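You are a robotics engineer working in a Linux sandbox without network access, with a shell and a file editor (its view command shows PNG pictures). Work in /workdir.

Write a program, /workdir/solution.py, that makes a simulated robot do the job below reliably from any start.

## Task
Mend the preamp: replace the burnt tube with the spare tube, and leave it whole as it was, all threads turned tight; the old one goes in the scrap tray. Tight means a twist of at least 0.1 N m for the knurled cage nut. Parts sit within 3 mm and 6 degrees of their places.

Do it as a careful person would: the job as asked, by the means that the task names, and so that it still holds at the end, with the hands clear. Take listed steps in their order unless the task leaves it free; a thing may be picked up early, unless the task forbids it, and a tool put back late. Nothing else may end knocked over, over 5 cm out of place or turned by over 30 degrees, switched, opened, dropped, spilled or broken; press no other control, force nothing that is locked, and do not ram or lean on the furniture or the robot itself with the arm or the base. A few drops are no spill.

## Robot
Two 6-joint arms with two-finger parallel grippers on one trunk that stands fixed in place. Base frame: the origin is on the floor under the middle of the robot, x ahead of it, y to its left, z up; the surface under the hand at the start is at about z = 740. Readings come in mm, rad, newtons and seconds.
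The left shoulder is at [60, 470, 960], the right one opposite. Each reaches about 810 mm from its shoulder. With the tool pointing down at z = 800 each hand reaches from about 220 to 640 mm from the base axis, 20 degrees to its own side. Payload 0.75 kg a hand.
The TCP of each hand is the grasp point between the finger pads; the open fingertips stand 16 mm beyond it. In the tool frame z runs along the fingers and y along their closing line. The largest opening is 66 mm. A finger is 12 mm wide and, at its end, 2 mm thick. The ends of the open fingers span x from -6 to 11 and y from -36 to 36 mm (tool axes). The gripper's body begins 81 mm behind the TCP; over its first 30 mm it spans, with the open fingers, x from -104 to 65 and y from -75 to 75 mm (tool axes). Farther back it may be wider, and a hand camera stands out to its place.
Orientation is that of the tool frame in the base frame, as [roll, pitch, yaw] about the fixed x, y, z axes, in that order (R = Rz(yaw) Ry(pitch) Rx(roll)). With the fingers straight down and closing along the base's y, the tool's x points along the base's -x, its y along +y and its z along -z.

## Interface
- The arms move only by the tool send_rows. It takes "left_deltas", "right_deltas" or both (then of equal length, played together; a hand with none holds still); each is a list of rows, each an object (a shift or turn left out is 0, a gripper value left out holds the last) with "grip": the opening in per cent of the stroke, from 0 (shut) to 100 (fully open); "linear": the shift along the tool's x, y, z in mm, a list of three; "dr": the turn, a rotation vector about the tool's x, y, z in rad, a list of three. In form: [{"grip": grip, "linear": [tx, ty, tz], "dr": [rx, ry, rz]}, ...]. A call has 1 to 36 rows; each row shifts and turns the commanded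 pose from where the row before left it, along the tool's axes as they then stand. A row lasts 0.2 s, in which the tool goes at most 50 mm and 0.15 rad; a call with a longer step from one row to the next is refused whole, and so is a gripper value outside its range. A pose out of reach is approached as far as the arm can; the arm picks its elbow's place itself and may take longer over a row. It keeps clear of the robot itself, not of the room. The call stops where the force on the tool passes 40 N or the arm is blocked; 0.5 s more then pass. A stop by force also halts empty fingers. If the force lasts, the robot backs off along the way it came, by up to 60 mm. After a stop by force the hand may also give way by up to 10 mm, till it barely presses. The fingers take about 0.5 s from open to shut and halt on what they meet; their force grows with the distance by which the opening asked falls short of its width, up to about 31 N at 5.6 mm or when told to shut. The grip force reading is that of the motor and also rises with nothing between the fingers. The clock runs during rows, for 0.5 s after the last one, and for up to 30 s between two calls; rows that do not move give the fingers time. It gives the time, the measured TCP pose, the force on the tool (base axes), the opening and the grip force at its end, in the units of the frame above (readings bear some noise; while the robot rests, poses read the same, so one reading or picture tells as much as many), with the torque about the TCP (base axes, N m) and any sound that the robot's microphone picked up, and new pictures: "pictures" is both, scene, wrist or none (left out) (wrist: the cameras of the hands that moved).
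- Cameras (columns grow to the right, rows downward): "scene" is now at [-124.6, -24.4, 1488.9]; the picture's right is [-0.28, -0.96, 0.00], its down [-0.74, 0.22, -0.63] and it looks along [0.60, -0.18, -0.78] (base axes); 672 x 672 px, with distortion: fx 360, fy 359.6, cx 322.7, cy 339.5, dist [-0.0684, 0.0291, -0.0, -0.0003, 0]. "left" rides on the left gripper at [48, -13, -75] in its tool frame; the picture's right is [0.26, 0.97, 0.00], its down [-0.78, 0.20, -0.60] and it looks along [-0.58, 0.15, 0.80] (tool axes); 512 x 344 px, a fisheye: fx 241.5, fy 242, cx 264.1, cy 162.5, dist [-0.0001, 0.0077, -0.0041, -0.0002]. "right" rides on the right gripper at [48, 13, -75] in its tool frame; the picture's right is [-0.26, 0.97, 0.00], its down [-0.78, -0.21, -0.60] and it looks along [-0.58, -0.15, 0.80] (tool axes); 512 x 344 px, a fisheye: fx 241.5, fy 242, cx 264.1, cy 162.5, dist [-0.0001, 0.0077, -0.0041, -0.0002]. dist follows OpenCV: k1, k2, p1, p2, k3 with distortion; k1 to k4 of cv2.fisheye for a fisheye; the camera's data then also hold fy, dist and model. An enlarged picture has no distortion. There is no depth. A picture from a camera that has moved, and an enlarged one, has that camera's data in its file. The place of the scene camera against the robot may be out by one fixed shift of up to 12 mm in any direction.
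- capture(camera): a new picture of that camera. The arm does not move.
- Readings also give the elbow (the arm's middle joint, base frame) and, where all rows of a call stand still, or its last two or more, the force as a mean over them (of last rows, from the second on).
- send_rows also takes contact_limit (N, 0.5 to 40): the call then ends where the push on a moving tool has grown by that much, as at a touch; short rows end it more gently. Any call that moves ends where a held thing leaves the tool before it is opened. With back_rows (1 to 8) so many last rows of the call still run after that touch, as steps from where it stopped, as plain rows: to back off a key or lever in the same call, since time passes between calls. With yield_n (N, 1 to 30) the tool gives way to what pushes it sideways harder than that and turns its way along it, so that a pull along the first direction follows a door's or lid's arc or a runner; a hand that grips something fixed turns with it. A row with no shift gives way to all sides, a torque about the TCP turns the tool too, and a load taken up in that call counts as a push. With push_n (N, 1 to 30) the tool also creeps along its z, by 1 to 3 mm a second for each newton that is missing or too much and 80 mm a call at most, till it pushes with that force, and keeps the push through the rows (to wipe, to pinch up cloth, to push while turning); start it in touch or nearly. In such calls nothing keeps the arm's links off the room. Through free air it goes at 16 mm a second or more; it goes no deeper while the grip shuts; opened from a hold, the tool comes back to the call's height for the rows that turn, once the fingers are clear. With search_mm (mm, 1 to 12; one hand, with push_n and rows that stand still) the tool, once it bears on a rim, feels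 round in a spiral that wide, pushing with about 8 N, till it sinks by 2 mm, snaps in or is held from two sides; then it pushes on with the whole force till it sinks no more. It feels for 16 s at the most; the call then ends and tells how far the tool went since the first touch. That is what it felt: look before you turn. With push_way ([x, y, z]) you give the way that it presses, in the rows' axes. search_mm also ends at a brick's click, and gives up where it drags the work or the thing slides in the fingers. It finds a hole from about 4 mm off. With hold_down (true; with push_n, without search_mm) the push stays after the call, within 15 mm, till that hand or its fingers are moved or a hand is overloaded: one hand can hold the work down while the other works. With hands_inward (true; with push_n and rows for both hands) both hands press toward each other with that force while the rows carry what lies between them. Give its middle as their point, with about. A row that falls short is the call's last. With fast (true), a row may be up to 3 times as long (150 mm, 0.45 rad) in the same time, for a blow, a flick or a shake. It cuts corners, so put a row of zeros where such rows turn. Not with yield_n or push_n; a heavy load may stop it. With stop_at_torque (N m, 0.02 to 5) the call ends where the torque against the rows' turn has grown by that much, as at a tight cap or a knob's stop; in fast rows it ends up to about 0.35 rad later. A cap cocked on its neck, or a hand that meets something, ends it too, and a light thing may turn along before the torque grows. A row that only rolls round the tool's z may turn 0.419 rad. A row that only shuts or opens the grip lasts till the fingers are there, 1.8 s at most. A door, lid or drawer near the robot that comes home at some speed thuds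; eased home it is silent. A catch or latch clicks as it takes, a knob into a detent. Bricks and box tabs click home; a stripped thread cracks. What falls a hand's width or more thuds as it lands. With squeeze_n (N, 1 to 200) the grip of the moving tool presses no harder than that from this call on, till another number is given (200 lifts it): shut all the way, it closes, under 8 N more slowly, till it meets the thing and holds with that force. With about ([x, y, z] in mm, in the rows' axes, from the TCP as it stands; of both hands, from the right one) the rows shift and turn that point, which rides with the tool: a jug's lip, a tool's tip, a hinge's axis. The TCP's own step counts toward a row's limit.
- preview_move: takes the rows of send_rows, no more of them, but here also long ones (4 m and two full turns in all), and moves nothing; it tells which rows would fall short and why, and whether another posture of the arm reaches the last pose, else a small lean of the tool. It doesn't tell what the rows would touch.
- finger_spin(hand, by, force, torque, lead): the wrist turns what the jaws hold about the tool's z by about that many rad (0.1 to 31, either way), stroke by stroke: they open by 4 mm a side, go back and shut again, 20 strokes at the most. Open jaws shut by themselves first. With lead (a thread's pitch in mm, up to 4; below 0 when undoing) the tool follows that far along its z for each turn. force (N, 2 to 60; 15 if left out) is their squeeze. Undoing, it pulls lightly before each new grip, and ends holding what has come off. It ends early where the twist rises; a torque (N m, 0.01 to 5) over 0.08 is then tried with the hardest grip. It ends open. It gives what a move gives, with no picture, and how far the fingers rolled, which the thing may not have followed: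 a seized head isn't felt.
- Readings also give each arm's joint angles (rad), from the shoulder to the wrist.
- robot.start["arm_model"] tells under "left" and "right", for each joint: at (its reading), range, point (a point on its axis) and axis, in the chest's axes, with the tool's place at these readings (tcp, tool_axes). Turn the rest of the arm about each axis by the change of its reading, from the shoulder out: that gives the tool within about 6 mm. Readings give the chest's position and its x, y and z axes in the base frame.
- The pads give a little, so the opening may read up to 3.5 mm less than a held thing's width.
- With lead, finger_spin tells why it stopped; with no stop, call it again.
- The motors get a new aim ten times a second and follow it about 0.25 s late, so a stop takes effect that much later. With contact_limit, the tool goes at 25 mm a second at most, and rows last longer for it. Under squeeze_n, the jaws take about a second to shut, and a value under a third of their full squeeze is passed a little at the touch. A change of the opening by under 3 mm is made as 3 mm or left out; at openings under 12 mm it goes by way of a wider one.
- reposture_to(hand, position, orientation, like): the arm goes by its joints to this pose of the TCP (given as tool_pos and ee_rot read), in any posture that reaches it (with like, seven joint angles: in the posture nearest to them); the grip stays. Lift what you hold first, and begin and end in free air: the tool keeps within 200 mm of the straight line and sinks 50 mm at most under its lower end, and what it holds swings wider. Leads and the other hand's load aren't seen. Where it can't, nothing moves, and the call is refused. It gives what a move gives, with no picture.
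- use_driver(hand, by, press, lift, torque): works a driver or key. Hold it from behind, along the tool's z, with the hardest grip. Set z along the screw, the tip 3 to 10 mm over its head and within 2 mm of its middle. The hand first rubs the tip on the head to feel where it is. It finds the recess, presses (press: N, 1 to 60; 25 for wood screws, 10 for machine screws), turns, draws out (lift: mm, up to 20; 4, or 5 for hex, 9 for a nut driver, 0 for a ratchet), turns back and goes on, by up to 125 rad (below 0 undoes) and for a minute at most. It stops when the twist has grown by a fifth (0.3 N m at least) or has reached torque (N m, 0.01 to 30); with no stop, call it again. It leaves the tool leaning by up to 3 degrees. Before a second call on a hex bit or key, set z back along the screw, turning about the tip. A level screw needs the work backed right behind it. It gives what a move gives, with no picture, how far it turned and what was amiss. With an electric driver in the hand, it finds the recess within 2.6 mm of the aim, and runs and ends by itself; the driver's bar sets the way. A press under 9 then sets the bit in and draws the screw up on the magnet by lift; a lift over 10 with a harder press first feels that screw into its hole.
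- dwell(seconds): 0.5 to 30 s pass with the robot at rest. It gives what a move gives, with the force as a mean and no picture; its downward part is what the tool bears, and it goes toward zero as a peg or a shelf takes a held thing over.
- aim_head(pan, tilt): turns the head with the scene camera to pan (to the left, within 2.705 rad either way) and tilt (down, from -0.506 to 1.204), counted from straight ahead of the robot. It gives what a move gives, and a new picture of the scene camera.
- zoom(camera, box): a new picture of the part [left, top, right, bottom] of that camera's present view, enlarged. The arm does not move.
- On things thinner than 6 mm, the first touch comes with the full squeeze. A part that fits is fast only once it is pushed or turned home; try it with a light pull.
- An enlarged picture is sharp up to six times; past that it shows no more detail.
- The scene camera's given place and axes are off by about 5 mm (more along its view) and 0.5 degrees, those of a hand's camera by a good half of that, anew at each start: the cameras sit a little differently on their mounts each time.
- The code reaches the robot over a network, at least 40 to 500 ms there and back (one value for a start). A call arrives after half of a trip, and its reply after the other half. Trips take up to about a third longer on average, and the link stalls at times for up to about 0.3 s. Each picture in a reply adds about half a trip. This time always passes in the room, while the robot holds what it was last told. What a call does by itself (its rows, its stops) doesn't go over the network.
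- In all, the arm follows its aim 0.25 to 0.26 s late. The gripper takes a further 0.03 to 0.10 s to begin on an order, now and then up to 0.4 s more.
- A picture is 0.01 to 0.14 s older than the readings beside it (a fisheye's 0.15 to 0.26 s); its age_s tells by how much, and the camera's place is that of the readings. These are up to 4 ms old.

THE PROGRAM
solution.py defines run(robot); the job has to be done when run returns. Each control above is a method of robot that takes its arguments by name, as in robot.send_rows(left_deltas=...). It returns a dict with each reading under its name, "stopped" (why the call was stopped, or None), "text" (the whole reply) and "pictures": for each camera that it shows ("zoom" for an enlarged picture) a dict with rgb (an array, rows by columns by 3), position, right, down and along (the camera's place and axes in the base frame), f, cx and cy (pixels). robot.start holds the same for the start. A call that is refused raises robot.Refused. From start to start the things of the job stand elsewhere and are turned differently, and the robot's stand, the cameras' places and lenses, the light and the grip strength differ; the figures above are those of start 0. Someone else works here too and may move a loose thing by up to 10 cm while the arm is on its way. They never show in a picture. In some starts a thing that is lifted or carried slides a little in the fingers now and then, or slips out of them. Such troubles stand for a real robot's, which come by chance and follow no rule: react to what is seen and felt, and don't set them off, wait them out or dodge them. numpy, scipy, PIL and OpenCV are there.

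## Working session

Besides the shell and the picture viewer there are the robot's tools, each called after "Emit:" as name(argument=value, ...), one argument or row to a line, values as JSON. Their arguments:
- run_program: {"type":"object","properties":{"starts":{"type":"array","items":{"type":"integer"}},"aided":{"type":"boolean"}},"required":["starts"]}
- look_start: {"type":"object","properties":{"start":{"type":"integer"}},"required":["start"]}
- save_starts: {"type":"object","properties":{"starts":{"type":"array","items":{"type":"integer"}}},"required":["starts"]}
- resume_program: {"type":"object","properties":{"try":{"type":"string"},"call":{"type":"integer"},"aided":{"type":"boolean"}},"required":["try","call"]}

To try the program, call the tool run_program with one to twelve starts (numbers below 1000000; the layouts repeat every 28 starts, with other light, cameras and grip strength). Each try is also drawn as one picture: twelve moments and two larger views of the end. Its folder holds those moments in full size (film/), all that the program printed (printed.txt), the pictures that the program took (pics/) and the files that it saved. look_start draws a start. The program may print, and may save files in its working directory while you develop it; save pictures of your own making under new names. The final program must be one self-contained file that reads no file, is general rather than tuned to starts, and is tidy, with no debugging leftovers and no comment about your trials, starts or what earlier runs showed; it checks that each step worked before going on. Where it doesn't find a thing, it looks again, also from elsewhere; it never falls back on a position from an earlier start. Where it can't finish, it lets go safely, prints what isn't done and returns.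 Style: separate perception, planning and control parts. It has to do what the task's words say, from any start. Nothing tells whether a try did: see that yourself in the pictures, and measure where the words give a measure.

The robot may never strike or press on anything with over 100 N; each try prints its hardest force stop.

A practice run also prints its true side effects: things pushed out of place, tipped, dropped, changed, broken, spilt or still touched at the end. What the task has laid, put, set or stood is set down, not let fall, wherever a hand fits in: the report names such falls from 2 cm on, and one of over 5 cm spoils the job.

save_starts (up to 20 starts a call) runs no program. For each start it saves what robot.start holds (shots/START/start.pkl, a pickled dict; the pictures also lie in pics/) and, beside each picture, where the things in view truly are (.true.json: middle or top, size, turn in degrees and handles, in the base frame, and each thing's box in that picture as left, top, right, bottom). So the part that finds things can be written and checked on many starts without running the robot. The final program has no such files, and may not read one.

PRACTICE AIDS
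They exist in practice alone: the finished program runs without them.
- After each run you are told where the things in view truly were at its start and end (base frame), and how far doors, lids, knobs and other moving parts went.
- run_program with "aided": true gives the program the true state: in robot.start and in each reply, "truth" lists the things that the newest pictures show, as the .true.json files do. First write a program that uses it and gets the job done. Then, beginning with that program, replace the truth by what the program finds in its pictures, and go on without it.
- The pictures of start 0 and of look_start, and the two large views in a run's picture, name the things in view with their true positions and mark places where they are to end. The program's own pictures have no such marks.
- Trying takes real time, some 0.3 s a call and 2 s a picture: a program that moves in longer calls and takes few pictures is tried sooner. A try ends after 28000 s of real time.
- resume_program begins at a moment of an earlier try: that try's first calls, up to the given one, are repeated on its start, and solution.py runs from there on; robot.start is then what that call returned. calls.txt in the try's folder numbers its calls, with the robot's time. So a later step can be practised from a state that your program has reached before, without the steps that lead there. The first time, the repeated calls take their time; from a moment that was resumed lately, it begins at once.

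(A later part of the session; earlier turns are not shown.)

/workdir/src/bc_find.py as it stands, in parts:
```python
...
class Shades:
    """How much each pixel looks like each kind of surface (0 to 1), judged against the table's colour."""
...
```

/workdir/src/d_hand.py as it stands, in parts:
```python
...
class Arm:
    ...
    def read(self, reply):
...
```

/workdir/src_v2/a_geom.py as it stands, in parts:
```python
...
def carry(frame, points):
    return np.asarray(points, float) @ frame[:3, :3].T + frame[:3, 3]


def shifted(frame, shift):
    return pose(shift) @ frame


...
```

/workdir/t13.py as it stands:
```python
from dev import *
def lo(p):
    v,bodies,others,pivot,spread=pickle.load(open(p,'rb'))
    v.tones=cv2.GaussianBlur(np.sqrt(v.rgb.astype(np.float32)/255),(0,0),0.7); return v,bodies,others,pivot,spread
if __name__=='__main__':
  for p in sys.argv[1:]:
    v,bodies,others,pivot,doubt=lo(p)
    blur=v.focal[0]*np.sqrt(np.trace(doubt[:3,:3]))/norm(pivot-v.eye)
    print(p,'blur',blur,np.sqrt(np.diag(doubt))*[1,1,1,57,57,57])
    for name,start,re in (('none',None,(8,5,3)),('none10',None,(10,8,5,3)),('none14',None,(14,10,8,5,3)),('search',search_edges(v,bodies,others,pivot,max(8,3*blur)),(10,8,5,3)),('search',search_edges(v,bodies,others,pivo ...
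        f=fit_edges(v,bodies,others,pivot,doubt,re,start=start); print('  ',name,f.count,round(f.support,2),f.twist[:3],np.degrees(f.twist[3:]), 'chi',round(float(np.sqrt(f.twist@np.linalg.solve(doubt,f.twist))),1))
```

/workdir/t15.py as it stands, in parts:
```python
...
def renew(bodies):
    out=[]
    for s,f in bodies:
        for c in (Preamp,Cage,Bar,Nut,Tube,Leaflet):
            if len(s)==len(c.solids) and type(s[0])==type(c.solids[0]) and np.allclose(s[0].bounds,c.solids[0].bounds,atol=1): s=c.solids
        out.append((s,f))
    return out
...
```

```bash
cd /workdir && cat src/c_kin.py src/cc_plan.py
```

```text
# ======================================================================
# Planning: arm kinematics
# ======================================================================

JOINTS = [0, 1, 3, 4, 5, 6]
HAND_LENGTH = 200.0
USUAL_POSTURE = np.array([0, 0.6, 1.3, 0, 1.2, 0])
ELBOW_LEAST, ELBOW_EASY = 0.70, 0.76


class Kinematics:
    """The six moving joints of one arm, in the base frame."""

    def __init__(self, model, chest):
        self.zero = np.array(model["at"])[JOINTS]
        self.limits = np.array(model["range"])[JOINTS]
        self.points = carry(chest, np.array(model["point"])[JOINTS])
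        self.axes = unit(np.array(model["axis"])[JOINTS]) @ chest[:3, :3].T
        axes = Rotation.from_matrix(np.array(model["tool_axes"], float).T).as_matrix()
        self.tool = chest @ pose(model["tcp"], axes)
        _, points, axes = self.chain(np.zeros(6))
        upper = points[2] - points[1]
        self.shoulder, self.mirror = points[1], np.where(np.abs(axes[:, 2]) > 0.5, np.sign(axes[:, 2]), 1)
        self.upper, self.crook, self.fore = norm(upper), np.arctan2(upper[0], upper[2]), norm(points[4] - points[2])

    def chain(self, joints):
        """The tool's pose, and each joint's point and axis."""
        turns = Rotation.from_rotvec(self.axes * (joints - self.zero)[:, None]).as_matrix()
        frame, points, axes = np.eye(4), [], []
        for turn, point, axis in zip(turns, self.points, self.axes):
            points.append(carry(frame, point))
            axes.append(frame[:3, :3] @ axis)
            frame = frame @ pose(point - turn @ point, turn)
        return frame @ self.tool, np.array(points), np.array(axes)

    def forward(self, joints):
        return self.chain(joints)[0]

    def jacobian(self, joints):
        tool, points, axes = self.chain(joints)
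        return np.vstack([np.cross(axes, tool[:3, 3] - points).T, axes.T])

    def postures(self, frames):
        """The joints for many tool poses at once, elbow up; a pose out of reach gets a straight elbow."""
        wrist = frames[:, :3, 3] - HAND_LENGTH * frames[:, :3, 2] - self.shoulder
        heading = np.arctan2(wrist[:, 1], wrist[:, 0])
        cosine = ((wrist ** 2).sum(1) - self.upper ** 2 - self.fore ** 2) / (2 * self.upper * self.fore)
        bend = np.arccos(np.clip(cosine, -1, 1))
        slant = np.arctan2(np.hypot(wrist[:, 0], wrist[:, 1]), wrist[:, 2])
        slant -= np.arctan2(self.fore * np.sin(bend), self.upper + self.fore * np.cos(bend))
        forearm = Rotation.from_euler("ZY", np.c_[heading, slant + bend]).as_matrix()
        hand = forearm.transpose(0, 2, 1) @ frames[:, :3, :3]
        return self.mirror * np.c_[heading, slant - self.crook, bend + self.crook,
                                   np.arctan2(hand[:, 1, 2], hand[:, 0, 2]), np.arccos(np.clip(hand[:, 2, 2], -1, 1)),
                                   np.arctan2(hand[:, 2, 1], -hand[:, 2, 0])]

    def skeletons(self, postures):
        """The elbows, wrists and tool poses of many postures at once."""
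        heading, slant, bend, *hand = (self.mirror * postures).T
        upper = Rotation.from_euler("ZY", np.c_[heading, slant + self.crook])
        forearm = Rotation.from_euler("ZY", np.c_[heading, slant + bend])
        elbows = self.shoulder + upper.apply(self.upper * Z)
        wrists = elbows + forearm.apply(self.fore * Z)
        frames = np.tile(np.eye(4), (len(postures), 1, 1))
        frames[:, :3, :3] = (forearm * Rotation.from_euler("ZYZ", np.transpose(hand))).as_matrix()
        frames[:, :3, 3] = wrists + HAND_LENGTH * frames[:, :3, 2]
        return elbows, wrists, frames

    def inverse(self, goal, guess):
        """The joints for a tool pose near the guess, or None where there are none."""
        joints = np.array(guess, float)
        scale = np.array([1, 1, 1, 200, 200, 200.0])
        for _ in range(60):
            tool, points, axes = self.chain(joints)
            miss = twist_between(tool, goal) * scale
            if norm(miss) < 0.005:
                return joints
            slope = np.vstack([np.cross(axes, tool[:3, 3] - points).T, axes.T]) * scale[:, None]
            step = np.linalg.solve(slope.T @ slope + 4 * np.eye(6), slope.T @ miss)
            joints = joints + step * min(1.0, 0.4 / (np.abs(step).max() + 1e-9))
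            joints[2] = max(joints[2], 0.03)
        return None


class ArmModel:
    """Where the tool truly is at given motor angles: a Kalman filter on the arm's errors.

    The state holds joint offsets, sag under gravity, a shift of the arm's foot, a misfit of
    the tool on the wrist, and a local rest that fades as the arm moves.
    """

    OFFSETS, SAG, FOOT, WRIST, LOCAL = slice(0, 6), slice(6, 9), slice(9, 12), slice(12, 18), slice(18, 24)
    LOCAL_SPREAD = np.array([0.8, 0.8, 0.9, 0.004, 0.004, 0.003])

    def __init__(self, kinematics):
        self.kinematics = kinematics
        self.state = np.zeros(24)
        self.state[self.SAG] = 0.002, 0.002, 0.01
        spread = np.r_[0.018, 0.015, 0.02, 0.04, 0.035, 0.04, 0.001, 0.002, 0.01, 10, 10, 2,
                       0.5, 0.5, 0.5, 0.005, 0.005, 0.005, self.LOCAL_SPREAD]
        self.covariance = np.diag(spread ** 2)

    def _bend(self, joints, state):
        tool, points, axes = self.kinematics.chain(joints)
        weights = ((points[1] + points[2]) / 2, 8.0), ((points[2] + points[4]) / 2, 8.0), (carry(tool, -120 * Z), 9.0)
        bend = state[self.OFFSETS].copy()
        for link, joint in enumerate((1, 2, 4)):
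            moment = sum((middle - points[joint]) * weight for middle, weight in weights[link:]) / 1000
            bend[joint] += state[self.SAG][link] * (axes[joint][1] * moment[0] - axes[joint][0] * moment[1])
        return bend

    def tool(self, joints, state=None):
        state = self.state if state is None else state
        frame = self.kinematics.forward(joints + self._bend(joints, state)) @ twist_pose(state[self.WRIST], 0 * Z)
        return shifted(twist_pose(state[self.LOCAL], frame[:3, 3]) @ frame, state[self.FOOT])

    def joints_for(self, goal):
        frame = shifted(goal, -self.state[self.FOOT])
        frame = twist_pose(-self.state[self.LOCAL], frame[:3, 3]) @ frame @ twist_pose(-self.state[self.WRIST], 0 * Z)
        joints = self.kinematics.inverse(frame, self.kinematics.postures(frame[None])[0])
        return None if joints is None else joints - self._bend(joints - self.state[self.OFFSETS], self.state)

    def postures(self, frames):
        """Rough motor angles for many tool poses."""
        postures = self.kinematics.postures(shifted(frames, -self.state[self.FOOT])) - self._bend(USUAL_POSTURE, self.state)
        postures[:, 5] = wrap(postures[:, 5])
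        return postures

    def skeletons(self, postures):
        elbows, wrists, frames = self.kinematics.skeletons(postures + self._bend(USUAL_POSTURE, self.state))
        foot = self.state[self.FOOT]
        return elbows + foot, wrists + foot, shifted(frames, foot)

    def span(self, elbow):
        """Where the shoulder is, and how far the wrist is from it at this reading of the elbow."""
        points = self.kinematics.chain(np.array([0, 0, elbow + self.state[2], 0, 0, 0]))[1]
        return points[1] + self.state[self.FOOT] + self.state[self.LOCAL][:3], norm(points[4] - points[1])

    def moved(self, distance):
        keep = np.exp(-distance / 120.0)
        self.state[self.LOCAL] *= keep
        self.covariance[self.LOCAL, :] *= keep
        self.covariance[:, self.LOCAL] *= keep
        self.covariance[self.LOCAL, self.LOCAL] += np.diag(self.LOCAL_SPREAD ** 2) * (1 - keep ** 2)

    def doubt(self, joints, pivot):
        """How the state moves the hand about pivot, and the covariance of that motion."""
        back = inv(self.tool(joints))
        columns = []
        for nudge in np.eye(24) * 1e-5:
            motion = self.tool(joints, self.state + nudge) @ back
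            columns.append(np.r_[carry(motion, pivot) - pivot, rotvec(motion[:3, :3])] / 1e-5)
        slope = np.array(columns).T
        return slope, slope @ self.covariance @ slope.T

    def learn(self, slope, doubt, twist, covariance):
        gain = self.covariance @ slope.T @ np.linalg.inv(doubt)
        self.state += gain @ twist
        self.covariance -= gain @ (doubt - covariance) @ gain.T



# ======================================================================
# Planning: clearance, grasps, places and routes
# ======================================================================

PAD = np.array([2.5, 0, 8.0])


def balls(points, radius):
    return np.c_[points, np.full(len(points), radius)]


HAND_BALLS = np.vstack([
    balls(lattice((-20, 12), (-68, 68), (-84, -96), 14), 13),
    balls(lattice((28, 56), (-17, 17), (-80, -85), 14), 13),
    balls(lattice((-94, -74), (-17, 17), -102, 14), 14),
    balls(lattice((-110, -40), (-17, 17), (-118, -132), 18), 15),
    balls(lattice(0, 0, (-135, -200), 22), 48)])


def finger_balls(opening):
    """Points on both fingers, for the clearance test."""
    sections = [(15, -1.1, 8.4, 2.4), (7, -4, 10, 6), (-2, -7, 11.7, 10), (-12, -11, 13.6, 14.7), (-24, -15, 16, 20),
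                (-38, -21, 29, 28), (-50, -28, 29, 29), (-68, -28, 22, 29)]
    points = [lattice((low, high), side * (opening / 2 + np.array([0, outer])), z, 12)
              for side in (-1, 1) for z, low, high, outer in sections]
    return balls(np.vstack(points), 1.5)


def thing_balls(thing):
    """Points on a thing's bulk, in its own frame."""
    found = []
    for solid in thing.bulk:
        if isinstance(solid, Box):
            points = lattice(*zip(solid.low, solid.high), 16)
            found.append(balls(points[solid.distance(points) > -0.1], 0))
        else:
            radius = min(solid.radius, np.ptp(solid.zs) / 2)
            found += [balls(circle(solid.radius - radius, z, *solid.middle), radius)
                      for z in np.linspace(solid.zs[0] + radius, solid.zs[1] - radius, 3)]
    return np.unique(np.vstack(found).round(2), axis=0)


def moved_balls(frame, spheres):
    return np.c_[carry(frame, spheres[:, :3]), spheres[:, 3]]


def clearances(arm, postures, spheres, obstacles):
    """The least gap between the obstacles and the arm with these spheres on its tool, for each posture."""
    elbows, wrists, frames = arm.model.skeletons(postures)
    parts = np.linspace(0.1, 1, 7)[None, :, None]
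    points = np.concatenate([spheres[:, :3] @ frames[:, :3, :3].transpose(0, 2, 1) + frames[:, None, :3, 3],
                             wrists[:, None] + parts * (elbows - wrists)[:, None]], 1)
    radii = np.r_[spheres[:, 3], np.full(parts.size, 42.0)]
    gaps = points[..., 2] - radii - TABLE + 4
    for thing in obstacles:
        local = carry(inv(thing.frame), points)
        near = thing.extent.distance(local) - radii < 60
        if near.any():
            closest = np.min([solid.distance(local[near]) for solid in thing.bulk], axis=0)
            gaps[near] = np.minimum(gaps[near], closest - np.broadcast_to(radii, near.shape)[near])
    return gaps.min(1)


def strain(arm, postures):
    """How awkward each posture is; infinite where the arm cannot work in it."""
    limits = arm.kinematics.limits
    room = np.minimum(postures - limits[:, 0], limits[:, 1] - postures)
    cost = 1.5 * ramp(postures[:, 2], 1.15, ELBOW_EASY) ** 2 + ramp(room, 0.5, 0.1).sum(1)
    cost += 0.25 * postures[:, 3] ** 2 + 0.02 * postures[:, 5] ** 2 + 2 * ramp(postures[:, 4], 0.7, 0.3) ** 2
    cost += 2 * ramp(postures[:, 2], 2.1, 2.7)
    usable = (postures[:, 2] > ELBOW_EASY) & (room.min(1) > 0.12) & (postures[:, 4] > 0.3) & (np.abs(postures[:, 3]) < 2.2)
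    return np.where(usable, cost, np.inf)


class Options:
    """Poses that a thing could be taken from or put in, each with a cost; rise is the straight way over them."""

    def __init__(self, frames, costs=0.0, rise=45.0):
        self.frames = np.array(frames).reshape(-1, 4, 4)
        self.costs, self.rise = np.broadcast_to(costs, len(self.frames)), rise

    def best(self, arm, grasp, opening, obstacles, limit=np.inf):
        """The least cost at which the arm serves one of the poses with this grasp, and that pose."""
        if not len(self.frames):
            return np.inf, None
        low, high = (arm.model.postures(shifted(self.frames @ grasp, Z * height)) for height in (1.5, self.rise))
        costs = self.costs + np.maximum(strain(arm, low), strain(arm, high))
        costs[np.abs(low - high).max(1) > 1.5] = np.inf
        order, best = np.argsort(costs), (limit, None)
        tips, body = finger_balls(opening), HAND_BALLS
        for first in range(0, min(len(order), 400), 16):
            batch = order[first:first + 16]
            batch = batch[costs[batch] < best[0]]
            if not len(batch):
                break
            postures = np.vstack([low[batch], (low[batch] + high[batch]) / 2])
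            gaps = [clearances(arm, postures, spheres, obstacles).reshape(2, -1).min(0) for spheres in (tips, body)]
            totals = costs[batch] + 2 * ramp(gaps[0], 5, 0) + 2 * ramp(gaps[1], 20, 0)
            totals[np.minimum(*gaps) < 0] = np.inf
            if totals.min() < best[0]:
                best = totals.min(), self.frames[batch[totals.argmin()]]
        return (np.inf, None) if best[1] is None else best


def pad_grasp(height, yaw, pitch, short=0.0):
    """A tool pose in a thing's frame with the pads on its upright axis."""
    return upright(Z * height, yaw, pitch) @ pose(-PAD - Z * short)


def grasps_of(thing):
    """Tool poses in the thing's frame, each with a cost."""
    if isinstance(thing, Nut):
        return [(upright(Z * 16, 0) @ pose(-0.5 * X), 0.0)]
    if isinstance(thing, Tube):
        return [(pad_grasp(height, 0, pitch * DEG, short), (abs(pitch) / 70) ** 2 + short / 2)
                for pitch in range(-100, 101, 10) for height, short in ((53, 0), (46, 0), (46, 3))]
    height = CAGE_TOP + 9.5 if isinstance(thing, Cage) else 9.0
    return [(pad_grasp(height, yaw * DEG, pitch * DEG), ((pitch - 18) / 25) ** 2)
            for yaw in (-90, 90) for pitch in (-20, -10, 0, 10, 20, 30, 40)]


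def spun(frame, turns):
    return [frame @ flat(0 * Z, turn) for turn in turns]


def likenesses(thing, frame, rise=45.0):
    """The poses in which the thing is just as it is at frame."""
    if isinstance(thing, Tube) and abs(frame[2, 2]) < 0.7:
        rolls = np.array([0, -9, 9, -18, 18, -27, 27]) * DEG
        return Options(spun(frame, np.r_[rolls, rolls + np.pi]), np.tile(np.abs(rolls) * 6, 2), rise)
    return Options([frame] if isinstance(thing, (Bar, Cage)) else spun(frame, angles(24)), 0.0, rise)


def tray_places(tray):
    """The tube in the tray, lying or with its tip still raised."""
    frames, costs = [], []
    for tilt in np.array([2, 12, 22, 32]) * DEG:
        lowest = max(9 * np.cos(tilt), 14.5 * np.cos(tilt) - 11.5 * np.sin(tilt))
        lying = pose((-38.5, 0, TRAY_FLOOR + lowest), rot(Y * (np.pi / 2 - tilt)))
        for turn in np.array([0, -15, 15, -30, 30]) * DEG:
            for yaw in (turn, turn + np.pi):
                frames += spun(tray.frame @ flat(0 * Z, yaw) @ lying, (0, np.pi))
                costs += [8 * tilt ** 2 + 2 * turn ** 2] * 2
    return Options(frames, costs)


def parking_places(thing, free, others, near):
    """Spots on the bare table, the better the more room they leave round the other things."""
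    spots = lattice((230, 620), (-400, 760), TABLE, 30)
    spots = spots[free.distance(spots) > 30]
    outline = moved_balls(thing.rest, thing_balls(thing))
    height = (outline[:, 2] + outline[:, 3]).max()
    outline = outline[ConvexHull(outline[:, :2], qhull_options="QJ").vertices]
    outline = np.vstack([outline + part * (np.roll(outline, 1, 0) - outline) for part in (0, 0.25, 0.5, 0.75)])
    frames, costs = [], []
    for yaw in angles(12):
        points = spots[:, None] + carry(flat(0 * Z, yaw), outline[:, :3] * [1, 1, 0]) + 8 * Z
        room = (free.distance(points) - outline[:, 3]).min(1)
        cost = 2 * ramp(room, 45, 15) + np.linalg.norm(spots[:, :2] - near[:2], axis=1) / 400
        for other in others:
            gap = (other.extent.distance(carry(inv(other.frame), points)) - outline[:, 3]).min(1)
            cost += 4 * ramp(gap, other.berth + 1.4 * height, 20) ** 2
            room = np.minimum(room, gap - 10)
        for spot, spot_cost in zip(spots[room > 15], cost[room > 15]):
            variants = spun(flat(spot, yaw) @ thing.rest, (0, np.pi) if isinstance(thing, Tube) else (0,))
            frames += variants
            costs += [spot_cost] * len(variants)
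    return Options(frames, costs)


def mount_poses(hand, free, obstacles):
    """Tool poses at which the hand's camera sees its fingertips against bare table, the best first."""
    poses = np.array([upright(point, yaw, 25 * DEG) for point in lattice((260, 520), (-360, 560), TABLE + 130, 40)
                      for yaw in angles(8)])
    postures = hand.model.postures(poses)
    eyes = np.array([carry(frame, hand.mount[:3, 3]) for frame in poses])
    sights = poses[:, :3, 3] + 10 * poses[:, :3, 2] - eyes
    room = free.distance(eyes + sights * (TABLE - eyes[:, 2:]) / sights[:, 2:])
    costs = strain(hand, postures) + 6 * ramp(room, 130, 30) + np.abs(postures - hand.joints).sum(1) / 6
    order = np.argsort(costs)[:60]
    gaps = clearances(hand, postures[order], np.vstack([HAND_BALLS, finger_balls(66)]), obstacles)
    return poses[order[(gaps > 55) & np.isfinite(costs[order])]]


def lookout(hands, point, obstacles):
    """The hand and the tool pose from which its camera best sees round a point of the table, or None."""
    best = (np.inf, None)
    turns = np.array([upright(0 * Z, yaw, pitch * DEG) for yaw in angles(8) for pitch in (-25, 0, 25)])
    for hand in hands:
        poses = shifted(turns, point) @ pose(-hand.mount[:3, 3] - 320 * unit((-0.25, 0, 1)))
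        postures = hand.model.postures(poses)
        slant = 1 + poses[:, 2, :3] @ unit((-0.25, 0, 1))
        costs = strain(hand, postures) + 12 * slant + np.abs(postures - hand.joints).sum(1) / 12
        costs[clearances(hand, postures, np.vstack([HAND_BALLS, finger_balls(66)]), obstacles) < 35] = np.inf
        if costs.min() < best[0]:
            best = costs.min(), (hand, poses[costs.argmin()])
    return best[1]


class Carry:
    """One pick and place: the thing is taken as if turned by turn, with the tool at grasp in that frame."""

    def __init__(self, cost, hand, turn, grasp, goal):
        self.cost, self.hand, self.turn, self.grasp, self.goal = cost, hand, turn, grasp, goal


def plan_carry(hands, thing, goals, obstacles):
    """The cheapest way to take the thing and put it at one of the goals, or None."""
    best, starts = None, likenesses(thing, thing.frame, thing.rise if thing.bearer else 45.0)
    for hand in hands:
        for grasp, cost in grasps_of(thing):
            limit = (best.cost if best else np.inf) - cost
            taking, start = starts.best(hand, grasp, thing.opening, obstacles, limit)
            if start is not None:
                putting, goal = goals.best(hand, grasp, thing.opening, obstacles, limit - taking)
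                if goal is not None:
                    best = Carry(cost + taking + putting, hand, inv(thing.frame) @ start, grasp, goal)
    return best


def relay_places(hands, thing, places, goals, obstacles):
    """The places, each dearer by what it costs to carry the thing on from there to one of the goals."""
    onward = np.full(len(places.frames), np.inf)
    for hand in hands:
        for grasp, cost in grasps_of(thing):
            cost += goals.best(hand, grasp, thing.opening, obstacles)[0]
            if np.isfinite(cost):
                tools = places.frames @ grasp
                steep = ramp(-tools[:, 2, 2], 0.75, 0.55) * 6
                strains = [strain(hand, hand.model.postures(shifted(tools, Z * height))) for height in (0, places.rise)]
                onward = np.minimum(onward, cost + steep + np.maximum(*strains))
    if isinstance(thing, Tube):
        onward = np.repeat(onward.reshape(-1, 2).min(1), 2)
    usable = np.isfinite(onward)
    return Options(places.frames[usable], (places.costs + 2 * onward)[usable])


def plan_route(arm, goal, obstacles, pace):
    """Postures that take the tool straight up, across in joint space, and straight down to goal."""
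    spheres = np.vstack([HAND_BALLS, finger_balls(arm.opening)])
    if arm.held:
        spheres = np.vstack([spheres, moved_balls(arm.held.place, thing_balls(arm.held))])
    end = arm.solve(goal)
    if end is None:
        raise Setback(f"the {arm.side} hand cannot reach {goal[:3, 3].round()}")
    legs = []
    for posture in (arm.joints, end):
        frame, ladder = arm.model.tool(posture), {0: [posture]}
        for height in (45, 100, 170, 250):
            try:
                ladder[height] = [posture, *arm.line([shifted(frame, Z * height)], min(pace, 22), posture)]
            except Setback:
                break
        legs.append(ladder)
    best = (-np.inf, None)
    for up, down in sorted(itertools.product(*legs), key=sum):
        across = arm.arc(legs[0][up][-1], legs[1][down][-1], pace)
        gap = clearances(arm, np.array([legs[0][up][-1], *across]), spheres, obstacles).min()
        if gap > best[0] + 2:
            best = gap, legs[0][up][1:] + across + legs[1][down][-2::-1]
        if gap > 22:
            break
    if best[0] < 2:
        raise Setback(f"the {arm.side} hand has no free way to {goal[:3, 3].round()}")
    return best[1]
```

```bash
cd /workdir && ls runs | tail -8; grep -n "=====" runs/031_start3/printed.txt; awk '/===== fit spare/{f=1} f' runs/031_start3/printed.txt | head -90 | cut -c1-220
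```

```text
025_start2
026_start2
027_start2
028_start2
029_start2
030_start0
031_start3
031_start4
1:===== orient
49:===== remove right nut
97:===== remove left nut
147:===== remove cage
166:===== remove clamp bar
185:===== scrap
216:===== fit spare tube
305:===== recover
310:===== fit spare tube
363:===== fit clamp bar
400:===== fit cage
450:===== fasten left nut
459:===== recover
464:===== fasten left nut
475:===== recover
480:===== fasten left nut
491:===== recover
496:===== fasten left nut
507:===== leave
===== fit spare tube
CHECKPOINT 283 call 283 t 464.9
  #285 t466 plan_carry spare tube l 3.3: [339.  55. 761.] lean 13 az -95 camup e1.1 r-0.1 -> [442.  62. 842.] lean 80 az 179 camdn e1.6 r-1.8
  #287 t473 go right [ 250. -550. 1080.] miss [-1.6  0.5 -3.1] [ 0.5  0.6 -0.4] q [-0.39 -0.47  1.96 -0.01  1.63 -0.41]
  #288 t478 go left [339.  55. 816.] miss [0.3 1.2 0.1] [-0.3 -0.1 -0.1] q [ 1.    0.84  1.09 -0.11  1.43 -0.71]
   fit#290 locate n=120 s=0.65 [ 0.8 -0.3 -1. ] [ 0.5 -0.   2. ]
   fit#290 locate n=120 s=0.65 [-1.2  3.7 -1. ] [ 0.5 -0.   2. ]
   fit#290 register n=118 s=0.64 [ 0.  -0.1 -1. ] [0.2 0.  0. ]
  #290 t480 locate True [spare tube: est-true [ 0.7  0.7 -0.4] tilt 92.5/93 yaw -92.9/-8.0 true [348.0, 63.0, 754.0]]
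  #291 t481 glide True miss [ 0.8 -0.4  2. ] [ 0.2 -0.2 -0.1] F [ 2.8 -5.1  4.2]
   fit#293 register n=129 s=0.65 [-0.2 -0.   0.4] [ 0.1 -0.   0.2]
  #293 t482 locate True [spare tube: est-true [ 0.6  0.6 -0.4] tilt 92.5/93 yaw -92.6/-8.0 true [348.0, 63.0, 754.0]]
  #294 t484 glide True miss [ 0.  -0.6  1.3] [-0.1  0.   0.1] F [-10.5  18.1   4.6]
  #295 t486 settle [ 0.8 -0.1 -0. ] [-0.2 -0.4  0.1]
  #296 t487 clasp open 25.1 sq 19.9 [spare tube: est-true [ 1.6  0.6 -0.4] tilt 92.5/92 yaw -92.6/-7.0 true [347.0, 63.0, 754.0]]
  #297 t489 glide True miss [-0.1 -0.1 -2.1] [ 0.1  0.1 -0. ] F [ 0.5  0.3 -8.6]
   fit#299 measure_hold n=110 s=0.81 [-0.  -0.1  0.3] [ 1.2 -0.   0. ]
  #299 t490 measure_hold True open 25.0 [spare tube: est-true [ 0.6  0.7 -0. ] tilt 93.6/92 yaw -92.5/-7.0 true [348.0, 63.0, 801.0]]
  #301 t500 go left [441.  63. 887.] miss [ 0.4  0.2 -1.9] [-0.1 -0.4  0. ] q [ 1.11  0.74  1.65 -1.78  1.18  2.3 ]
   fit#303 measure_hold n=27 s=0.65 [-0.1 -0.  -0.2] [ 0.  -1.2 -0. ]
  #303 t501 measure_hold True open 25.0 [spare tube: est-true [-2.7 -1.7 -2.4] tilt 0.8/2 yaw -0.6/154.0 true [459.0, 61.0, 879.0]]
   fit#304 register n=100 s=0.58 [-2.7 -1.5 -3.9] [-0.2  0.5 -0.4]
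  #305 t503 glide True miss [-0.2  1.9  1.5] [0.1 0.  0.1] F [-7.6 12.6  6.6]
   fit#307 measure_hold n=32 s=0.74 [-0.1 -0.4 -0.1] [-0.3  0.1 -0.1]
  #307 t505 measure_hold True open 25.0 [spare tube: est-true [-0.  -0.7  0.7] tilt 0.5/1 yaw -0.7/154.0 true [457.0, 58.0, 845.0]]
   fit#308 register n=157 s=0.66 [ 0.2 -0.2  0.8] [ 0.2 -0.4  0.3]
  #313 t511 settle [-0.2 -0.  -1.2] [ 0.  -0.1 -0.1]
  #314 t513 glide True miss [ -0.3   1.  -10.1] [ 0.3  1.1 -0.2] F [-9.  15.5 13.9]
  #315 t514 press [-0. -0. -4.] -> -0.0 open 25.0 F [ 0.1 -1.2 15.6]
  #316 t516 press [-0. -0. -8.] -> 0.1 open 25.0 F [-1.3 -4.3 20.8]
  #317 t517 press [ -0.  -0. -11.] -> 2.3 open 25.2 F [-4.6  2.2 26.2]
  #318 t518 press [ -0.  -0. -14.] -> 10.7 open 25.3 F [  6.6 -11.5  23.5]
  #319 t520 press_home False [-2.1 -0.2 -2.8] [ 0.1 -0.2 -1.4]
  #320 t521 glide True miss [ 1.7 -0.9  8.4] [ 0.1 -0.7  0.4] F [-0.5  0.2 -8.6]
   fit#322 measure_hold n=36 s=0.68 [-2.1  0.2  2.9] [-0.4 -0.3 -0. ]
  #322 t522 measure_hold True open 25.3 [spare tube: est-true [-2.6 -1.1 -1.4] tilt 0.6/3 yaw -0.8/155.0 true [456.0, 62.0, 844.0]]
   fit#323 register n=155 s=0.69 [-0.1 -0.4 -0.3] [ 0.1 -0.2  0.1]
  #325 t525 settle [-0.3  0.1  1.3] [-0.   0.   0.2]
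  #326 t527 glide True miss [-0.9  2.4 -9.6] [ 0.3  1.3 -0. ] F [-5.7 13.4 12.1]
  #327 t528 press [-0. -0. -4.] -> -0.0 open 25.3 F [ 2.7 -3.7 12.6]
  #328 t530 press [-0. -0. -8.] -> 0.0 open 25.3 F [ 0.   2.1 22.3]
  #329 t531 press [ -0.  -0. -11.] -> 0.4 open 25.4 F [-1.4  5.  28.6]
  #330 t532 press [ -0.  -0. -14.] -> 3.1 open 26.0 F [-1.7  4.2 32.3]
  #331 t533 press_home False [ 1.1 -3.   5.4] [-0.9 -0.8  0. ]
  #332 t534 glide True miss [0.7 0.7 5.5] [-0.4 -0.6  0. ] F [  6.7 -14.8 -11.8]
   fit#334 measure_hold n=44 s=0.68 [-1.  -0.   3.5] [-0.4  0.4 -0.1]
  #334 t536 measure_hold True open 25.6 [spare tube: est-true [-3.9 -0.5 -1.6] tilt 1.0/3 yaw -0.5/156.0 true [459.0, 60.0, 847.0]]
   fit#335 register n=167 s=0.71 [ 0.1 -0.3  0.2] [ 0.1 -0.3  0.1]
  #337 t538 settle [-0.   0.1  1. ] [ 0.   0.  -0.2]
  #338 t540 glide True miss [-0.6  0.3 -8.3] [ 0.   1.2 -0.3] F [-4.3 10.5 11. ]
  #339 t542 press [-0. -0. -4.] -> 0.0 open 25.6 F [-0.9  4.6 17.3]
  #340 t543 press [-0. -0. -8.] -> -0.0 open 25.6 F [ 1.6 -2.2 23. ]
  #341 t544 press [ -0.  -0. -11.] -> 0.5 open 25.7 F [ 3.1 -5.4 25.1]
  #342 t546 press [ -0.  -0. -14.] -> 2.0 open 25.9 F [-0.2  3.1 33.1]
  #343 t547 press_home False [ 1.2 -1.4  6. ] [-0.7 -0.8 -0.1]
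  #344 t548 glide True miss [ 3.2 -1.9  8. ] [-0.2 -0.7  0. ] F [  6.1 -11.4 -11.3]
   fit#346 measure_hold n=46 s=0.71 [-0.2 -0.2  2.4] [-0. -1.  0.]
  #346 t549 measure_hold True open 25.9 [spare tube: est-true [-4.5 -0.1 -2.4] tilt 0.3/4 yaw -0.4/156.0 true [458.0, 62.0, 845.0]]
   fit#347 register n=175 s=0.69 [-0.1  0.1 -0.5] [ 0.1 -0.   0. ]
  #351 t554 settle [-0.  -0.1 -0.6] [0.1 0.2 0. ]
  #352 t556 glide True miss [-2.6  2.8 -8.7] [0.7 1.3 0.1] F [-7.5 11.8 11.3]
  #353 t558 press [-0. -0. -4.] -> 0.0 open 25.9 F [ 0.7 -5.  13.9]
  #354 t559 press [-0. -0. -8.] -> -0.0 open 25.9 F [-3.5  8.2 23.1]
  #355 t560 press [ -0.  -0. -11.] -> -0.2 open 25.9 F [-2.5  6.4 27.7]
  #356 t562 press [ -0.  -0. -14.] -> 0.5 open 25.9 F [ 0.2 -2.1 32.5]
  #357 t563 press_home False [ 4.6 -3.7  8.3] [-0.9 -1.1 -0.3]
  #358 t564 glide True miss [-0.5 -0.5  5.7] [-0.4 -0.6 -0.2] F [  5.4 -10.7 -11.3]
   fit#360 measure_hold n=47 s=0.73 [ 1.6 -0.   0.5] [0.3 3.5 0.1]
  #360 t565 measure_hold True open 25.9 [spare tube: est-true [-3.2 -0.3 -1.5] tilt 4.1/2 yaw 0.0/156.0 true [462.0, 61.0, 844.0]]
   fit#361 register n=178 s=0.70 [ 0.2 -0.3 -0.2] [ 0.1 -0.1 -0. ]
  #366 t571 settle [-0.3 -0.2  1.2] [-0.  -0.1 -0.2]
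  #367 t573 glide True miss [-0.   1.8 -8.7] [0.5 0.6 0.1] F [-4.6 12.3 11.5]
  #368 t575 press [-0. -0. -4.] -> 0.1 open 25.9 F [-3.7  9.9 18.4]
  #369 t576 press [-0. -0. -8.] -> -0.1 open 25.9 F [-3.6  5.4 22.6]
  #370 t577 press [ -0.  -0. -11.] -> -0.0 open 25.9 F [-4.   9.7 31.2]
  #371 t578 press [ -0.  -0. -14.] -> 0.0 open 25.9 F [-2.2 -0.1 34.1]
  #372 t580 press_home False [ 0.6 -1.5  8.7] [-0.6 -0.8 -0.3]
  #373 t581 glide True miss [ 0.7 -1.   7. ] [-0.9 -0.6 -0.2] F [  3.5  -9.3 -10.6]
   fit#375 measure_hold n=46 s=0.79 [ 0.2 -0.1  0.2] [ 0.  -0.1  0. ]
  #375 t582 measure_hold True open 25.9 [spare tube: est-true [-3.5 -1.2 -1.3] tilt 1.0/2 yaw -0.2/156.0 true [460.0, 62.0, 842.0]]
   fit#376 register n=145 s=0.70 [-0.1 -0.3 -0.4] [0. 0. 0.]
  #379 t586 settle [-0.3  0.1  0.1] [0.1 0.  0.1]
  #380 t588 glide True miss [-0.3  1.5 -9.4] [0.8 0.8 0.1] F [-5.6 13.9 11.7]
  #381 t589 press [-0. -0. -4.] -> 0.0 open 25.9 F [ 0.5 -3.  13.2]
  #382 t591 press [-0. -0. -8.] -> -0.0 open 25.9 F [ 2.9 -6.8 18.3]
  #383 t592 press [ -0.  -0. -11.] -> 0.1 open 25.9 F [ 3.5 -1.6 25.4]
  #384 t593 press [ -0.  -0. -14.] -> 0.1 open 25.9 F [ 3.8 -5.5 29.8]
  #385 t594 press_home False [ 0.6 -3.6  9.2] [-1.7 -1.  -0.2]
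Setback while trying to fit the spare tube: the spare tube does not go home.
===== recover
```

```bash
cd /workdir && cat dev.py | head -60; cat ed.py; cat t15.py; nproc; free -g | head -2
```

```text
import copy, glob, json, pickle, os, sys
for f in sorted(glob.glob('/workdir/src/*.py')):
    exec(compile(open(f).read(), f, 'exec'))
np.set_printoptions(precision=2,suppress=True,linewidth=170)
def load(png):
    d=json.load(open(png[:-4]+'.json')); d['rgb']=cv2.imread(png)[:,:,::-1].copy(); return View(d)
def overlay(view,bodies,others=(),scale=2,backdrop=None,img=None,col=(0,255,0)):
    im=cv2.resize(view.rgb,None,fx=scale,fy=scale,interpolation=cv2.INTER_CUBIC) if img is None else img
    p=visible_edges(view,bodies,others,WOOD if backdrop is None else backdrop)[0]
    for u in view.project(p):
        cv2.circle(im,tuple(np.round(((u+.5)*scale-.5)*16).astype(int)),14,col,-1,cv2.LINE_AA,4)
    return im
def save(im,name='m'): cv2.imwrite(f'/workdir/pics/{name}.png',im[:,:,::-1])
def grid(ims,cols):
    h=max(i.shape[0] for i in ims);w=max(i.shape[1] for i in ims);rows=-(-len(ims)//cols)
    M=np.zeros((h*rows,w*cols,3),np.uint8)
    for k,i in enumerate(ims): M[k//cols*h:k//cols*h+i.shape[0],k%cols*w:k%cols*w+i.shape[1]]=i
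    return M
def label(im,t):
    cv2.putText(im,t,(4,14),cv2.FONT_HERSHEY_SIMPLEX,.5,(0,0,0),3,cv2.LINE_AA);cv2.putText(im,t,(4,14),cv2.FONT_HERSHEY_SIMPLEX,.5,(255,255,0),1,cv2.LINE_AA); return im
def sub(p,a,b):
    p='/workdir/'+p; s=open(p).read(); assert a in s,(p,a); assert s.count(a)==1,(p,a,s.count(a)); open(p,'w').write(s.replace(a,b))
def between(p,a,b,new):
    p='/workdir/'+p; s=open(p).read(); i=s.index(a); j=s.index(b,i) if b else len(s); open(p,'w').write(s[:i]+new+s[j:])
from t13 import *
def renew(bodies):
    out=[]
    for s,f in bodies:
        for c in (Preamp,Cage,Bar,Nut,Tube,Leaflet):
            if len(s)==len(c.solids) and type(s[0])==type(c.solids[0]) and np.allclose(s[0].bounds,c.solids[0].bounds,atol=1): s=c.solids
        out.append((s,f))
    return out
if __name__=='__main__':
  ims=[]
  for p in sys.argv[2:]:
    v,bodies,others,pivot,doubt=lo(p); bodies=renew(bodies); others=renew(others)
    f=fit_edges(v,bodies,others,pivot,doubt,(14,10,6,4,3)); print(p,f.count,round(f.support,2),f.twist[:3],np.degrees(f.twist[3:]),np.sqrt(np.diag(f.covariance))*[1,1,1,57,57,57])
    ims.append(label(overlay(v,[(s,f.motion@fr) for s,fr in bodies],others,scale=560/v.width),p[-10:]))
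  save(grid(ims,int(sys.argv[1])))
2
               total        used        free      shared  buff/cache   available
Mem:               3           0           3           0           0           3
```

```bash
cd /workdir && sed -n 305,362p runs/031_start3/printed.txt | cut -c1-200; echo; awk '/===== fit spare/{f=1} /===== fit clamp/{f=0} f' runs/031_start4/printed.txt | tail -24 | cut -c1-200
```

```text
===== recover
CHECKPOINT 385 call 385 t 594.5
  #387 t606 go left [ 250.  550. 1080.] miss [ 1.8  0.9 -1.2] [-0.5  0.5  0.1] q [-0.38 -0.47  1.95  0.01  1.69 -0.47]
   fit#391 find_preamp n=887 s=0.63 [ 1.3 -1.9 -0.6] [-0.  -0.  -0.5]
  #391 t608 find_preamp True [449.26  62.39 740.  ] yaw -0.53 offset [-7.87  2.34  0.  ] fix [-7.3  1.2  5.6] [-0.1 -0.6  0. ]
===== fit spare tube
CHECKPOINT 391 call 391 t 608.0
  #394 t620 go left [443.  63. 877.] miss [2.7 2.  2.2] [ 0.1 -0.8 -0.1] q [ 1.12  0.79  1.63 -1.79  1.2   2.32]
   fit#396 measure_hold n=56 s=0.72 [ 0.2  0.1 -0. ] [0.1 0.6 0. ]
  #396 t622 measure_hold True open 25.9 [spare tube: est-true [-3.2 -0.5 -1.8] tilt 1.3/1 yaw -0.5/156.0 true [458.0, 58.0, 875.0]]
   fit#397 register n=124 s=0.76 [-1.1 -0.2 -0.4] [ 0.  -0.  -0.2]
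  #398 t624 glide True miss [ 0.7  0.2 -0. ] [ 0.2 -0.1  0. ] F [-7.7 13.5  7.7]
   fit#400 measure_hold n=50 s=0.79 [0.2 0.  0.2] [-0.  -0.2 -0. ]
  #400 t625 measure_hold True open 25.9 [spare tube: est-true [-2.9 -0.8 -1.4] tilt 0.4/2 yaw -0.8/156.0 true [459.0, 60.0, 849.0]]
   fit#401 register n=155 s=0.65 [ 0.9  0.1 -0. ] [ 0.1 -0.   0.1]
  #408 t633 settle [-0.5  0.6 -0.2] [ 0.3 -0.2  0.3]
  #409 t636 glide True miss [-2.  2. -9.] [0.6 0.8 0. ] F [-5.8 13.5 13.8]
  #410 t637 press [-0. -0. -4.] -> -0.0 open 25.9 F [ 0.  -2.2 15.3]
  #411 t638 press [-0. -0. -8.] -> 0.0 open 25.9 F [-1.5 -3.3 22.3]
  #412 t640 press [ -0.  -0. -11.] -> -0.2 open 25.9 F [ 2.6 -7.7 24.9]
  #413 t641 press [ -0.  -0. -14.] -> 0.1 open 25.9 F [-0.4 -4.2 31.2]
  #414 t642 press_home False [ 2.9 -3.   9. ] [-0.9 -0.9 -0.5]
  #415 t643 glide True miss [-0.2 -3.3  7.5] [-0.6 -0.7 -0.4] F [  6.8 -12.9 -12.3]
   fit#417 measure_hold n=48 s=0.80 [0.5 0.  0.2] [0.2 1.1 0. ]
  #417 t644 measure_hold True open 25.9 [spare tube: est-true [-3.5 -0.3 -0.8] tilt 2.1/1 yaw -0.1/157.0 true [460.0, 64.0, 841.0]]
   fit#418 register n=141 s=0.69 [ 0.2 -0.1 -0.1] [-0.  -0.   0.1]
  #420 t647 settle [-0.1 -0.1 -0.8] [ 0.1  0.3 -0.3]
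  #421 t650 glide True miss [-1.9  4.1 -9.3] [0.9 0.9 0.2] F [-4.1  6.1  9.9]
  #422 t651 press [-0. -0. -4.] -> -0.0 open 25.9 F [ 3.4 -8.8 13.1]
  #423 t652 press [-0. -0. -8.] -> 0.1 open 25.9 F [ 3.5 -5.8 19.6]
  #424 t653 press [ -0.  -0. -11.] -> -0.0 open 25.9 F [  2.9 -10.1  24. ]
  #425 t655 press [ -0.  -0. -14.] -> 0.0 open 25.9 F [ 4.4 -7.9 31.4]
  #426 t656 press_home False [ 2.8 -5.1  9.2] [-1.3 -1.3 -0.8]
  #427 t657 glide True miss [ 2.  -0.7  7.6] [-0.6 -0.5 -0.2] F [  7.5 -12.9 -12.5]
   fit#429 measure_hold n=51 s=0.72 [0.6 0.1 0.5] [0.2 0.4 0. ]
  #429 t658 measure_hold True open 25.9 [spare tube: est-true [-2.5 -0.1 -0.7] tilt 1.2/1 yaw -0.3/156.0 true [457.0, 61.0, 841.0]]
   fit#430 register n=137 s=0.70 [ 0.4  0.2 -0.2] [ 0.  -0.   0.1]
  #434 t663 settle [ 0.  -0.5 -0.2] [-0.1 -0.2 -0. ]
  #435 t666 glide True miss [ 0.   2.4 -9.8] [0.7 1.  0.3] F [-6.  12.4 13. ]
  #436 t667 press [-0. -0. -4.] -> -0.0 open 25.9 F [ 0.7 -6.1 12.5]
  #437 t668 press [-0. -0. -8.] -> 0.0 open 25.9 F [-3.8  6.3 24.8]
  #438 t669 press [ -0.  -0. -11.] -> 0.1 open 25.9 F [-1.1 -1.5 26.9]
  #439 t671 press [ -0.  -0. -14.] -> -0.0 open 25.9 F [ 1.8 -5.1 29.3]
  #440 t672 press_home False [ 2.2 -3.1  9.7] [-0.6 -1.1 -0.6]
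  #441 t673 glide True miss [-0.1 -1.4  5.3] [-0.5 -0.5 -0.3] F [  5.9 -12.4 -12. ]
   fit#443 measure_hold n=51 s=0.72 [0.3 0.1 0.3] [0.1 0.1 0. ]
  #443 t674 measure_hold True open 25.9 [spare tube: est-true [-2.5 -0.7 -0.6] tilt 0.8/1 yaw -0.2/156.0 true [459.0, 62.0, 843.0]]
   fit#444 register n=144 s=0.69 [ 0.3 -0.3 -0.3] [-0. -0. -0.]
  #445 t676 settle [ 0.5 -0.   1.2] [ 0.1 -0.2 -0.1]
  #446 t678 glide True miss [ 0.6  0.1 -0.7] [0.2 0.3 0.3] F [-7.7 12.2 10.2]
  #447 t679 press [-0. -0. -4.] -> 0.1 open 25.9 F [ 2.  -4.8 11.9]
   #448 send_rows: None ['heard: snap']
  #448 t681 press [-0. -0. -8.] -> 1.1 open 25.9 F [ 2.9 -6.2 18.6]
  #449 t682 press_home True [-1.8 -0.5 -0.6] [ 0.  -0.2 -0.5]
  #451 t685 glide True miss [ 0.2 -0.7  4.2] [-0.5 -0.1 -0.1] F [  6.8 -13.  -10.8]
   fit#453 register n=131 s=0.77 [-0.2 -0.4 -0.1] [-0.1 -0.1  0.1]
   fit#453 measure_seat n=10 s=0.84 [-0.1  0.6 -0.9] [-0.   0.1 -0. ]
  #453 t686 measure_seat None [spare tube: est-true [-0.8 -0.2  0.5] tilt 0.0/0 yaw -0.5/156.0 true [457.0, 60.0, 830.0]]

  #270 t478 glide True miss [ 1.9 -1.2  1.8] [-0.1 -0.3  0.3] F [-8.7  7.3  4.3]
  #273 t482 settle [ 0.1 -0.1  1.6] [0.2 0.3 0.1]
  #274 t483 clasp open 24.6 sq 19.0 [spare tube: est-true [-1.5 -3.  -0.4] tilt 92.5/93 yaw -120.2/-35.0 true [465.0, 288.0, 754.0]]
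  #275 t485 glide True miss [-0.6 -1.3 -1.3] [0.  0.2 0. ] F [-0.7  1.6 -8.5]
   fit#277 measure_hold n=69 s=0.67 [0.9 1.2 2. ] [-2.9  1.9  0.4]
  #277 t486 measure_hold True open 24.6 [spare tube: est-true [-0.8 -1.6  1.3] tilt 89.1/93 yaw -119.8/-35.0 true [466.0, 289.0, 802.0]]
  #279 t498 go left [407.  56. 892.] miss [0.9 0.8 0.3] [ 0.1 -0.2  0.1] q [ 1.2   0.6   1.71 -1.46  1.04 -0.89]
   fit#281 measure_hold n=81 s=0.61 [ 1.7 -0.   0.7] [0.3 3.2 0.1]
  #281 t499 measure_hold True open 24.6 [spare tube: est-true [-3.5 -1.6  0.6] tilt 3.3/3 yaw 179.9/155.0 true [410.0, 61.0, 875.0]]
   fit#282 register n=111 s=0.79 [-3.8 -1.8 -0.4] [-0.4  0.3 -0.7]
  #283 t501 glide True miss [-0.6 -1.3  1.1] [-0.3 -0.4 -0.4] F [ 1.6 -0.7  3.7]
   fit#285 measure_hold n=80 s=0.59 [ 1.1  0.  -0.7] [0.5 2.1 0.1]
  #285 t503 measure_hold True open 24.6 [spare tube: est-true [-1.2 -0.8  2.6] tilt 2.5/3 yaw -179.5/157.0 true [409.0, 63.0, 842.0]]
   fit#286 register n=155 s=0.66 [-0.1 -0.5 -0.1] [-0.   0.1 -0.1]
  #287 t504 settle [0.1 0.4 1. ] [-0.1 -0.3  0.3]
  #288 t506 glide True miss [ 0.3  0.1 -3.4] [0.2 0.2 0.1] F [-3.  10.1  6.8]
  #289 t508 press [-0. -0. -4.] -> 0.6 open 24.6 F [ 1.8 -7.6 11.1]
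   #290 send_rows: None ['heard: snap']
  #290 t509 press [-0. -0. -8.] -> 1.0 open 24.6 F [ 0.4 -6.4 18.9]
  #291 t510 press_home True [-1.  -0.7  2. ] [-0.  -0.4 -0.5]
  #293 t513 glide True miss [ 0.3 -1.   2.6] [-0.2 -0.4 -0.4] F [  5.  -10.7  -8.9]
   fit#295 register n=155 s=0.73 [-0.4 -0.1  0.4] [-0.1  0.1  0.1]
   fit#295 measure_seat n=53 s=0.77 [ 0.4 -0.2 -0.1] [ 0.2 -0.6 -0. ]
  #295 t514 measure_seat [ 0.4 -0.2 -0.1] [ 0.2 -0.6 -0. ] [spare tube: est-true [-0.2 -0.   0.5] tilt 0.0/0 yaw 179.9/156.0 true [407.0, 60.0, 830.0]]
```

```bash
cd /workdir && cat t13.py | head -20; cat > t16.py <<'E'
from t15 import *
import re
for run in ('031_start3','031_start4'):
    txt=open(f'runs/{run}/printed.txt').read()
    for m in re.finditer(r'fit#(\d+) register n=(\d+) s=([\d.]+).*\n  #\d+ t\d+ locate (\w+) ?(.{0,60})',txt):
        v,bodies,others,pivot,doubt=lo(f'runs/{run}/fit{int(m[1]):03}.pkl'); bodies=renew(bodies)
        c=[c for c in (Cage,Bar,Nut,Tube,Tray) if len(c.solids)==len(bodies[0][0]) and type(c.solids[0])==type(bodies[0][0][0])]
        if not c: print(m[1],'?'); continue
        c=c[0]; sh=Shades(v,[others[-1]]); spot=bodies[0][1]@inv(c.rest)
        def sc(spot):
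            ms=[sh.at(s,carry(spot,p)[None],0.8).mean() for s,p in c.marks]; return np.array(ms)
        ms=sc(spot); off=sc(shifted(spot,(30,30,0)))
        print(run[-1],m[1],c.__name__,m[2],m[3],m[4],ms,round(ms.prod()**(1/len(ms)),2),'off',round(off.prod()**(1/len(ms)),2),sh.table.round())
E
python t16.py
```

```text
from dev import *
def lo(p):
    v,bodies,others,pivot,spread=pickle.load(open(p,'rb'))
    v.tones=cv2.GaussianBlur(np.sqrt(v.rgb.astype(np.float32)/255),(0,0),0.7); return v,bodies,others,pivot,spread
if __name__=='__main__':
  for p in sys.argv[1:]:
    v,bodies,others,pivot,doubt=lo(p)
    blur=v.focal[0]*np.sqrt(np.trace(doubt[:3,:3]))/norm(pivot-v.eye)
    print(p,'blur',blur,np.sqrt(np.diag(doubt))*[1,1,1,57,57,57])
    for name,start,re in (('none',None,(8,5,3)),('none10',None,(10,8,5,3)),('none14',None,(14,10,8,5,3)),('search',search_edges(v,bodies,others,pivot,max(8,3*blur)),(10,8,5,3)),('search',search_edges(v,bodies,others,pivot,max(14,3*blur)),(6,4,3))):
        f=fit_edges(v,bodies,others,pivot,doubt,re,start=start); print('  ',name,f.count,round(f.support,2),f.twist[:3],np.degrees(f.twist[3:]), 'chi',round(float(np.sqrt(f.twist@np.linalg.solve(doubt,f.twist))),1))
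278 ?
3 290 Tube 118 0.64 True [0.85 0.89 1.   0.95] 0.92 off 0.0 [157. 116.  77.]
3 293 Tube 129 0.65 True [0.81 0.9  1.   0.94] 0.91 off 0.0 [134.  98.  64.]
3 458 Bar 223 0.76 True [0.96 0.95] 0.95 off 0.23 [199. 151.  99.]
3 461 Bar 235 0.76 True [0.94 0.92] 0.93 off 0.33 [218. 165. 108.]
3 494 Cage 424 0.92 True [1.   0.92 0.9 ] 0.94 off 0.4 [223. 170. 112.]
3 497 Cage 308 0.93 True [1.   0.9  0.88] 0.93 off 0.6 [206. 156. 102.]
3 545 Nut 93 0.41 False [1.   0.98] 0.99 off 0.83 [127.  93.  60.]
3 556 Nut 94 0.40 False [1.   0.95] 0.98 off 0.83 [117.  86.  54.]
3 567 Nut 93 0.45 False [1.   0.98] 0.99 off 0.84 [119.  87.  55.]
3 578 Nut 93 0.44 False [1.   0.98] 0.99 off 0.84 [125.  92.  58.]
232 ?
4 244 Tube 108 0.53 True [0.87 0.95 1.   0.92] 0.93 off 0.0 [162. 130.  95.]
4 247 Tube 136 0.53 True [0.94 1.   0.98 0.92] 0.96 off 0.62 [164. 131.  95.]
4 266 Tube 126 0.57 True [0.69 0.88 0.94 0.93] 0.85 off 0.44 [169. 133.  96.]
4 269 Tube 132 0.58 True [0.74 0.9  0.99 0.85] 0.87 off 0.32 [137. 107.  76.]
4 301 Bar 217 0.82 True [0.88 0.93] 0.91 off 0.54 [210. 171. 128.]
4 304 Bar 235 0.77 True [0.9  0.92] 0.91 off 0.56 [230. 187. 140.]
4 358 Cage 361 0.84 True [1.   0.86 0.86] 0.9 off 0.28 [218. 178. 134.]
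4 361 Cage 281 0.82 True [1.   0.87 0.8 ] 0.88 off 0.23 [241. 196. 148.]
4 413 Nut 92 0.70 True [1. 1.] 1.0 off 0.83 [132. 104.  77.]
4 416 Nut 94 0.58 True [1.   0.95] 0.98 off 0.82 [119.  94.  70.]
4 511 Nut 92 0.55 True [1.   0.98] 0.99 off 0.79 [127. 101.  74.]
4 514 Nut 93 0.50 True [1.   0.96] 0.98 off 0.81 [127. 100.  73.]
```

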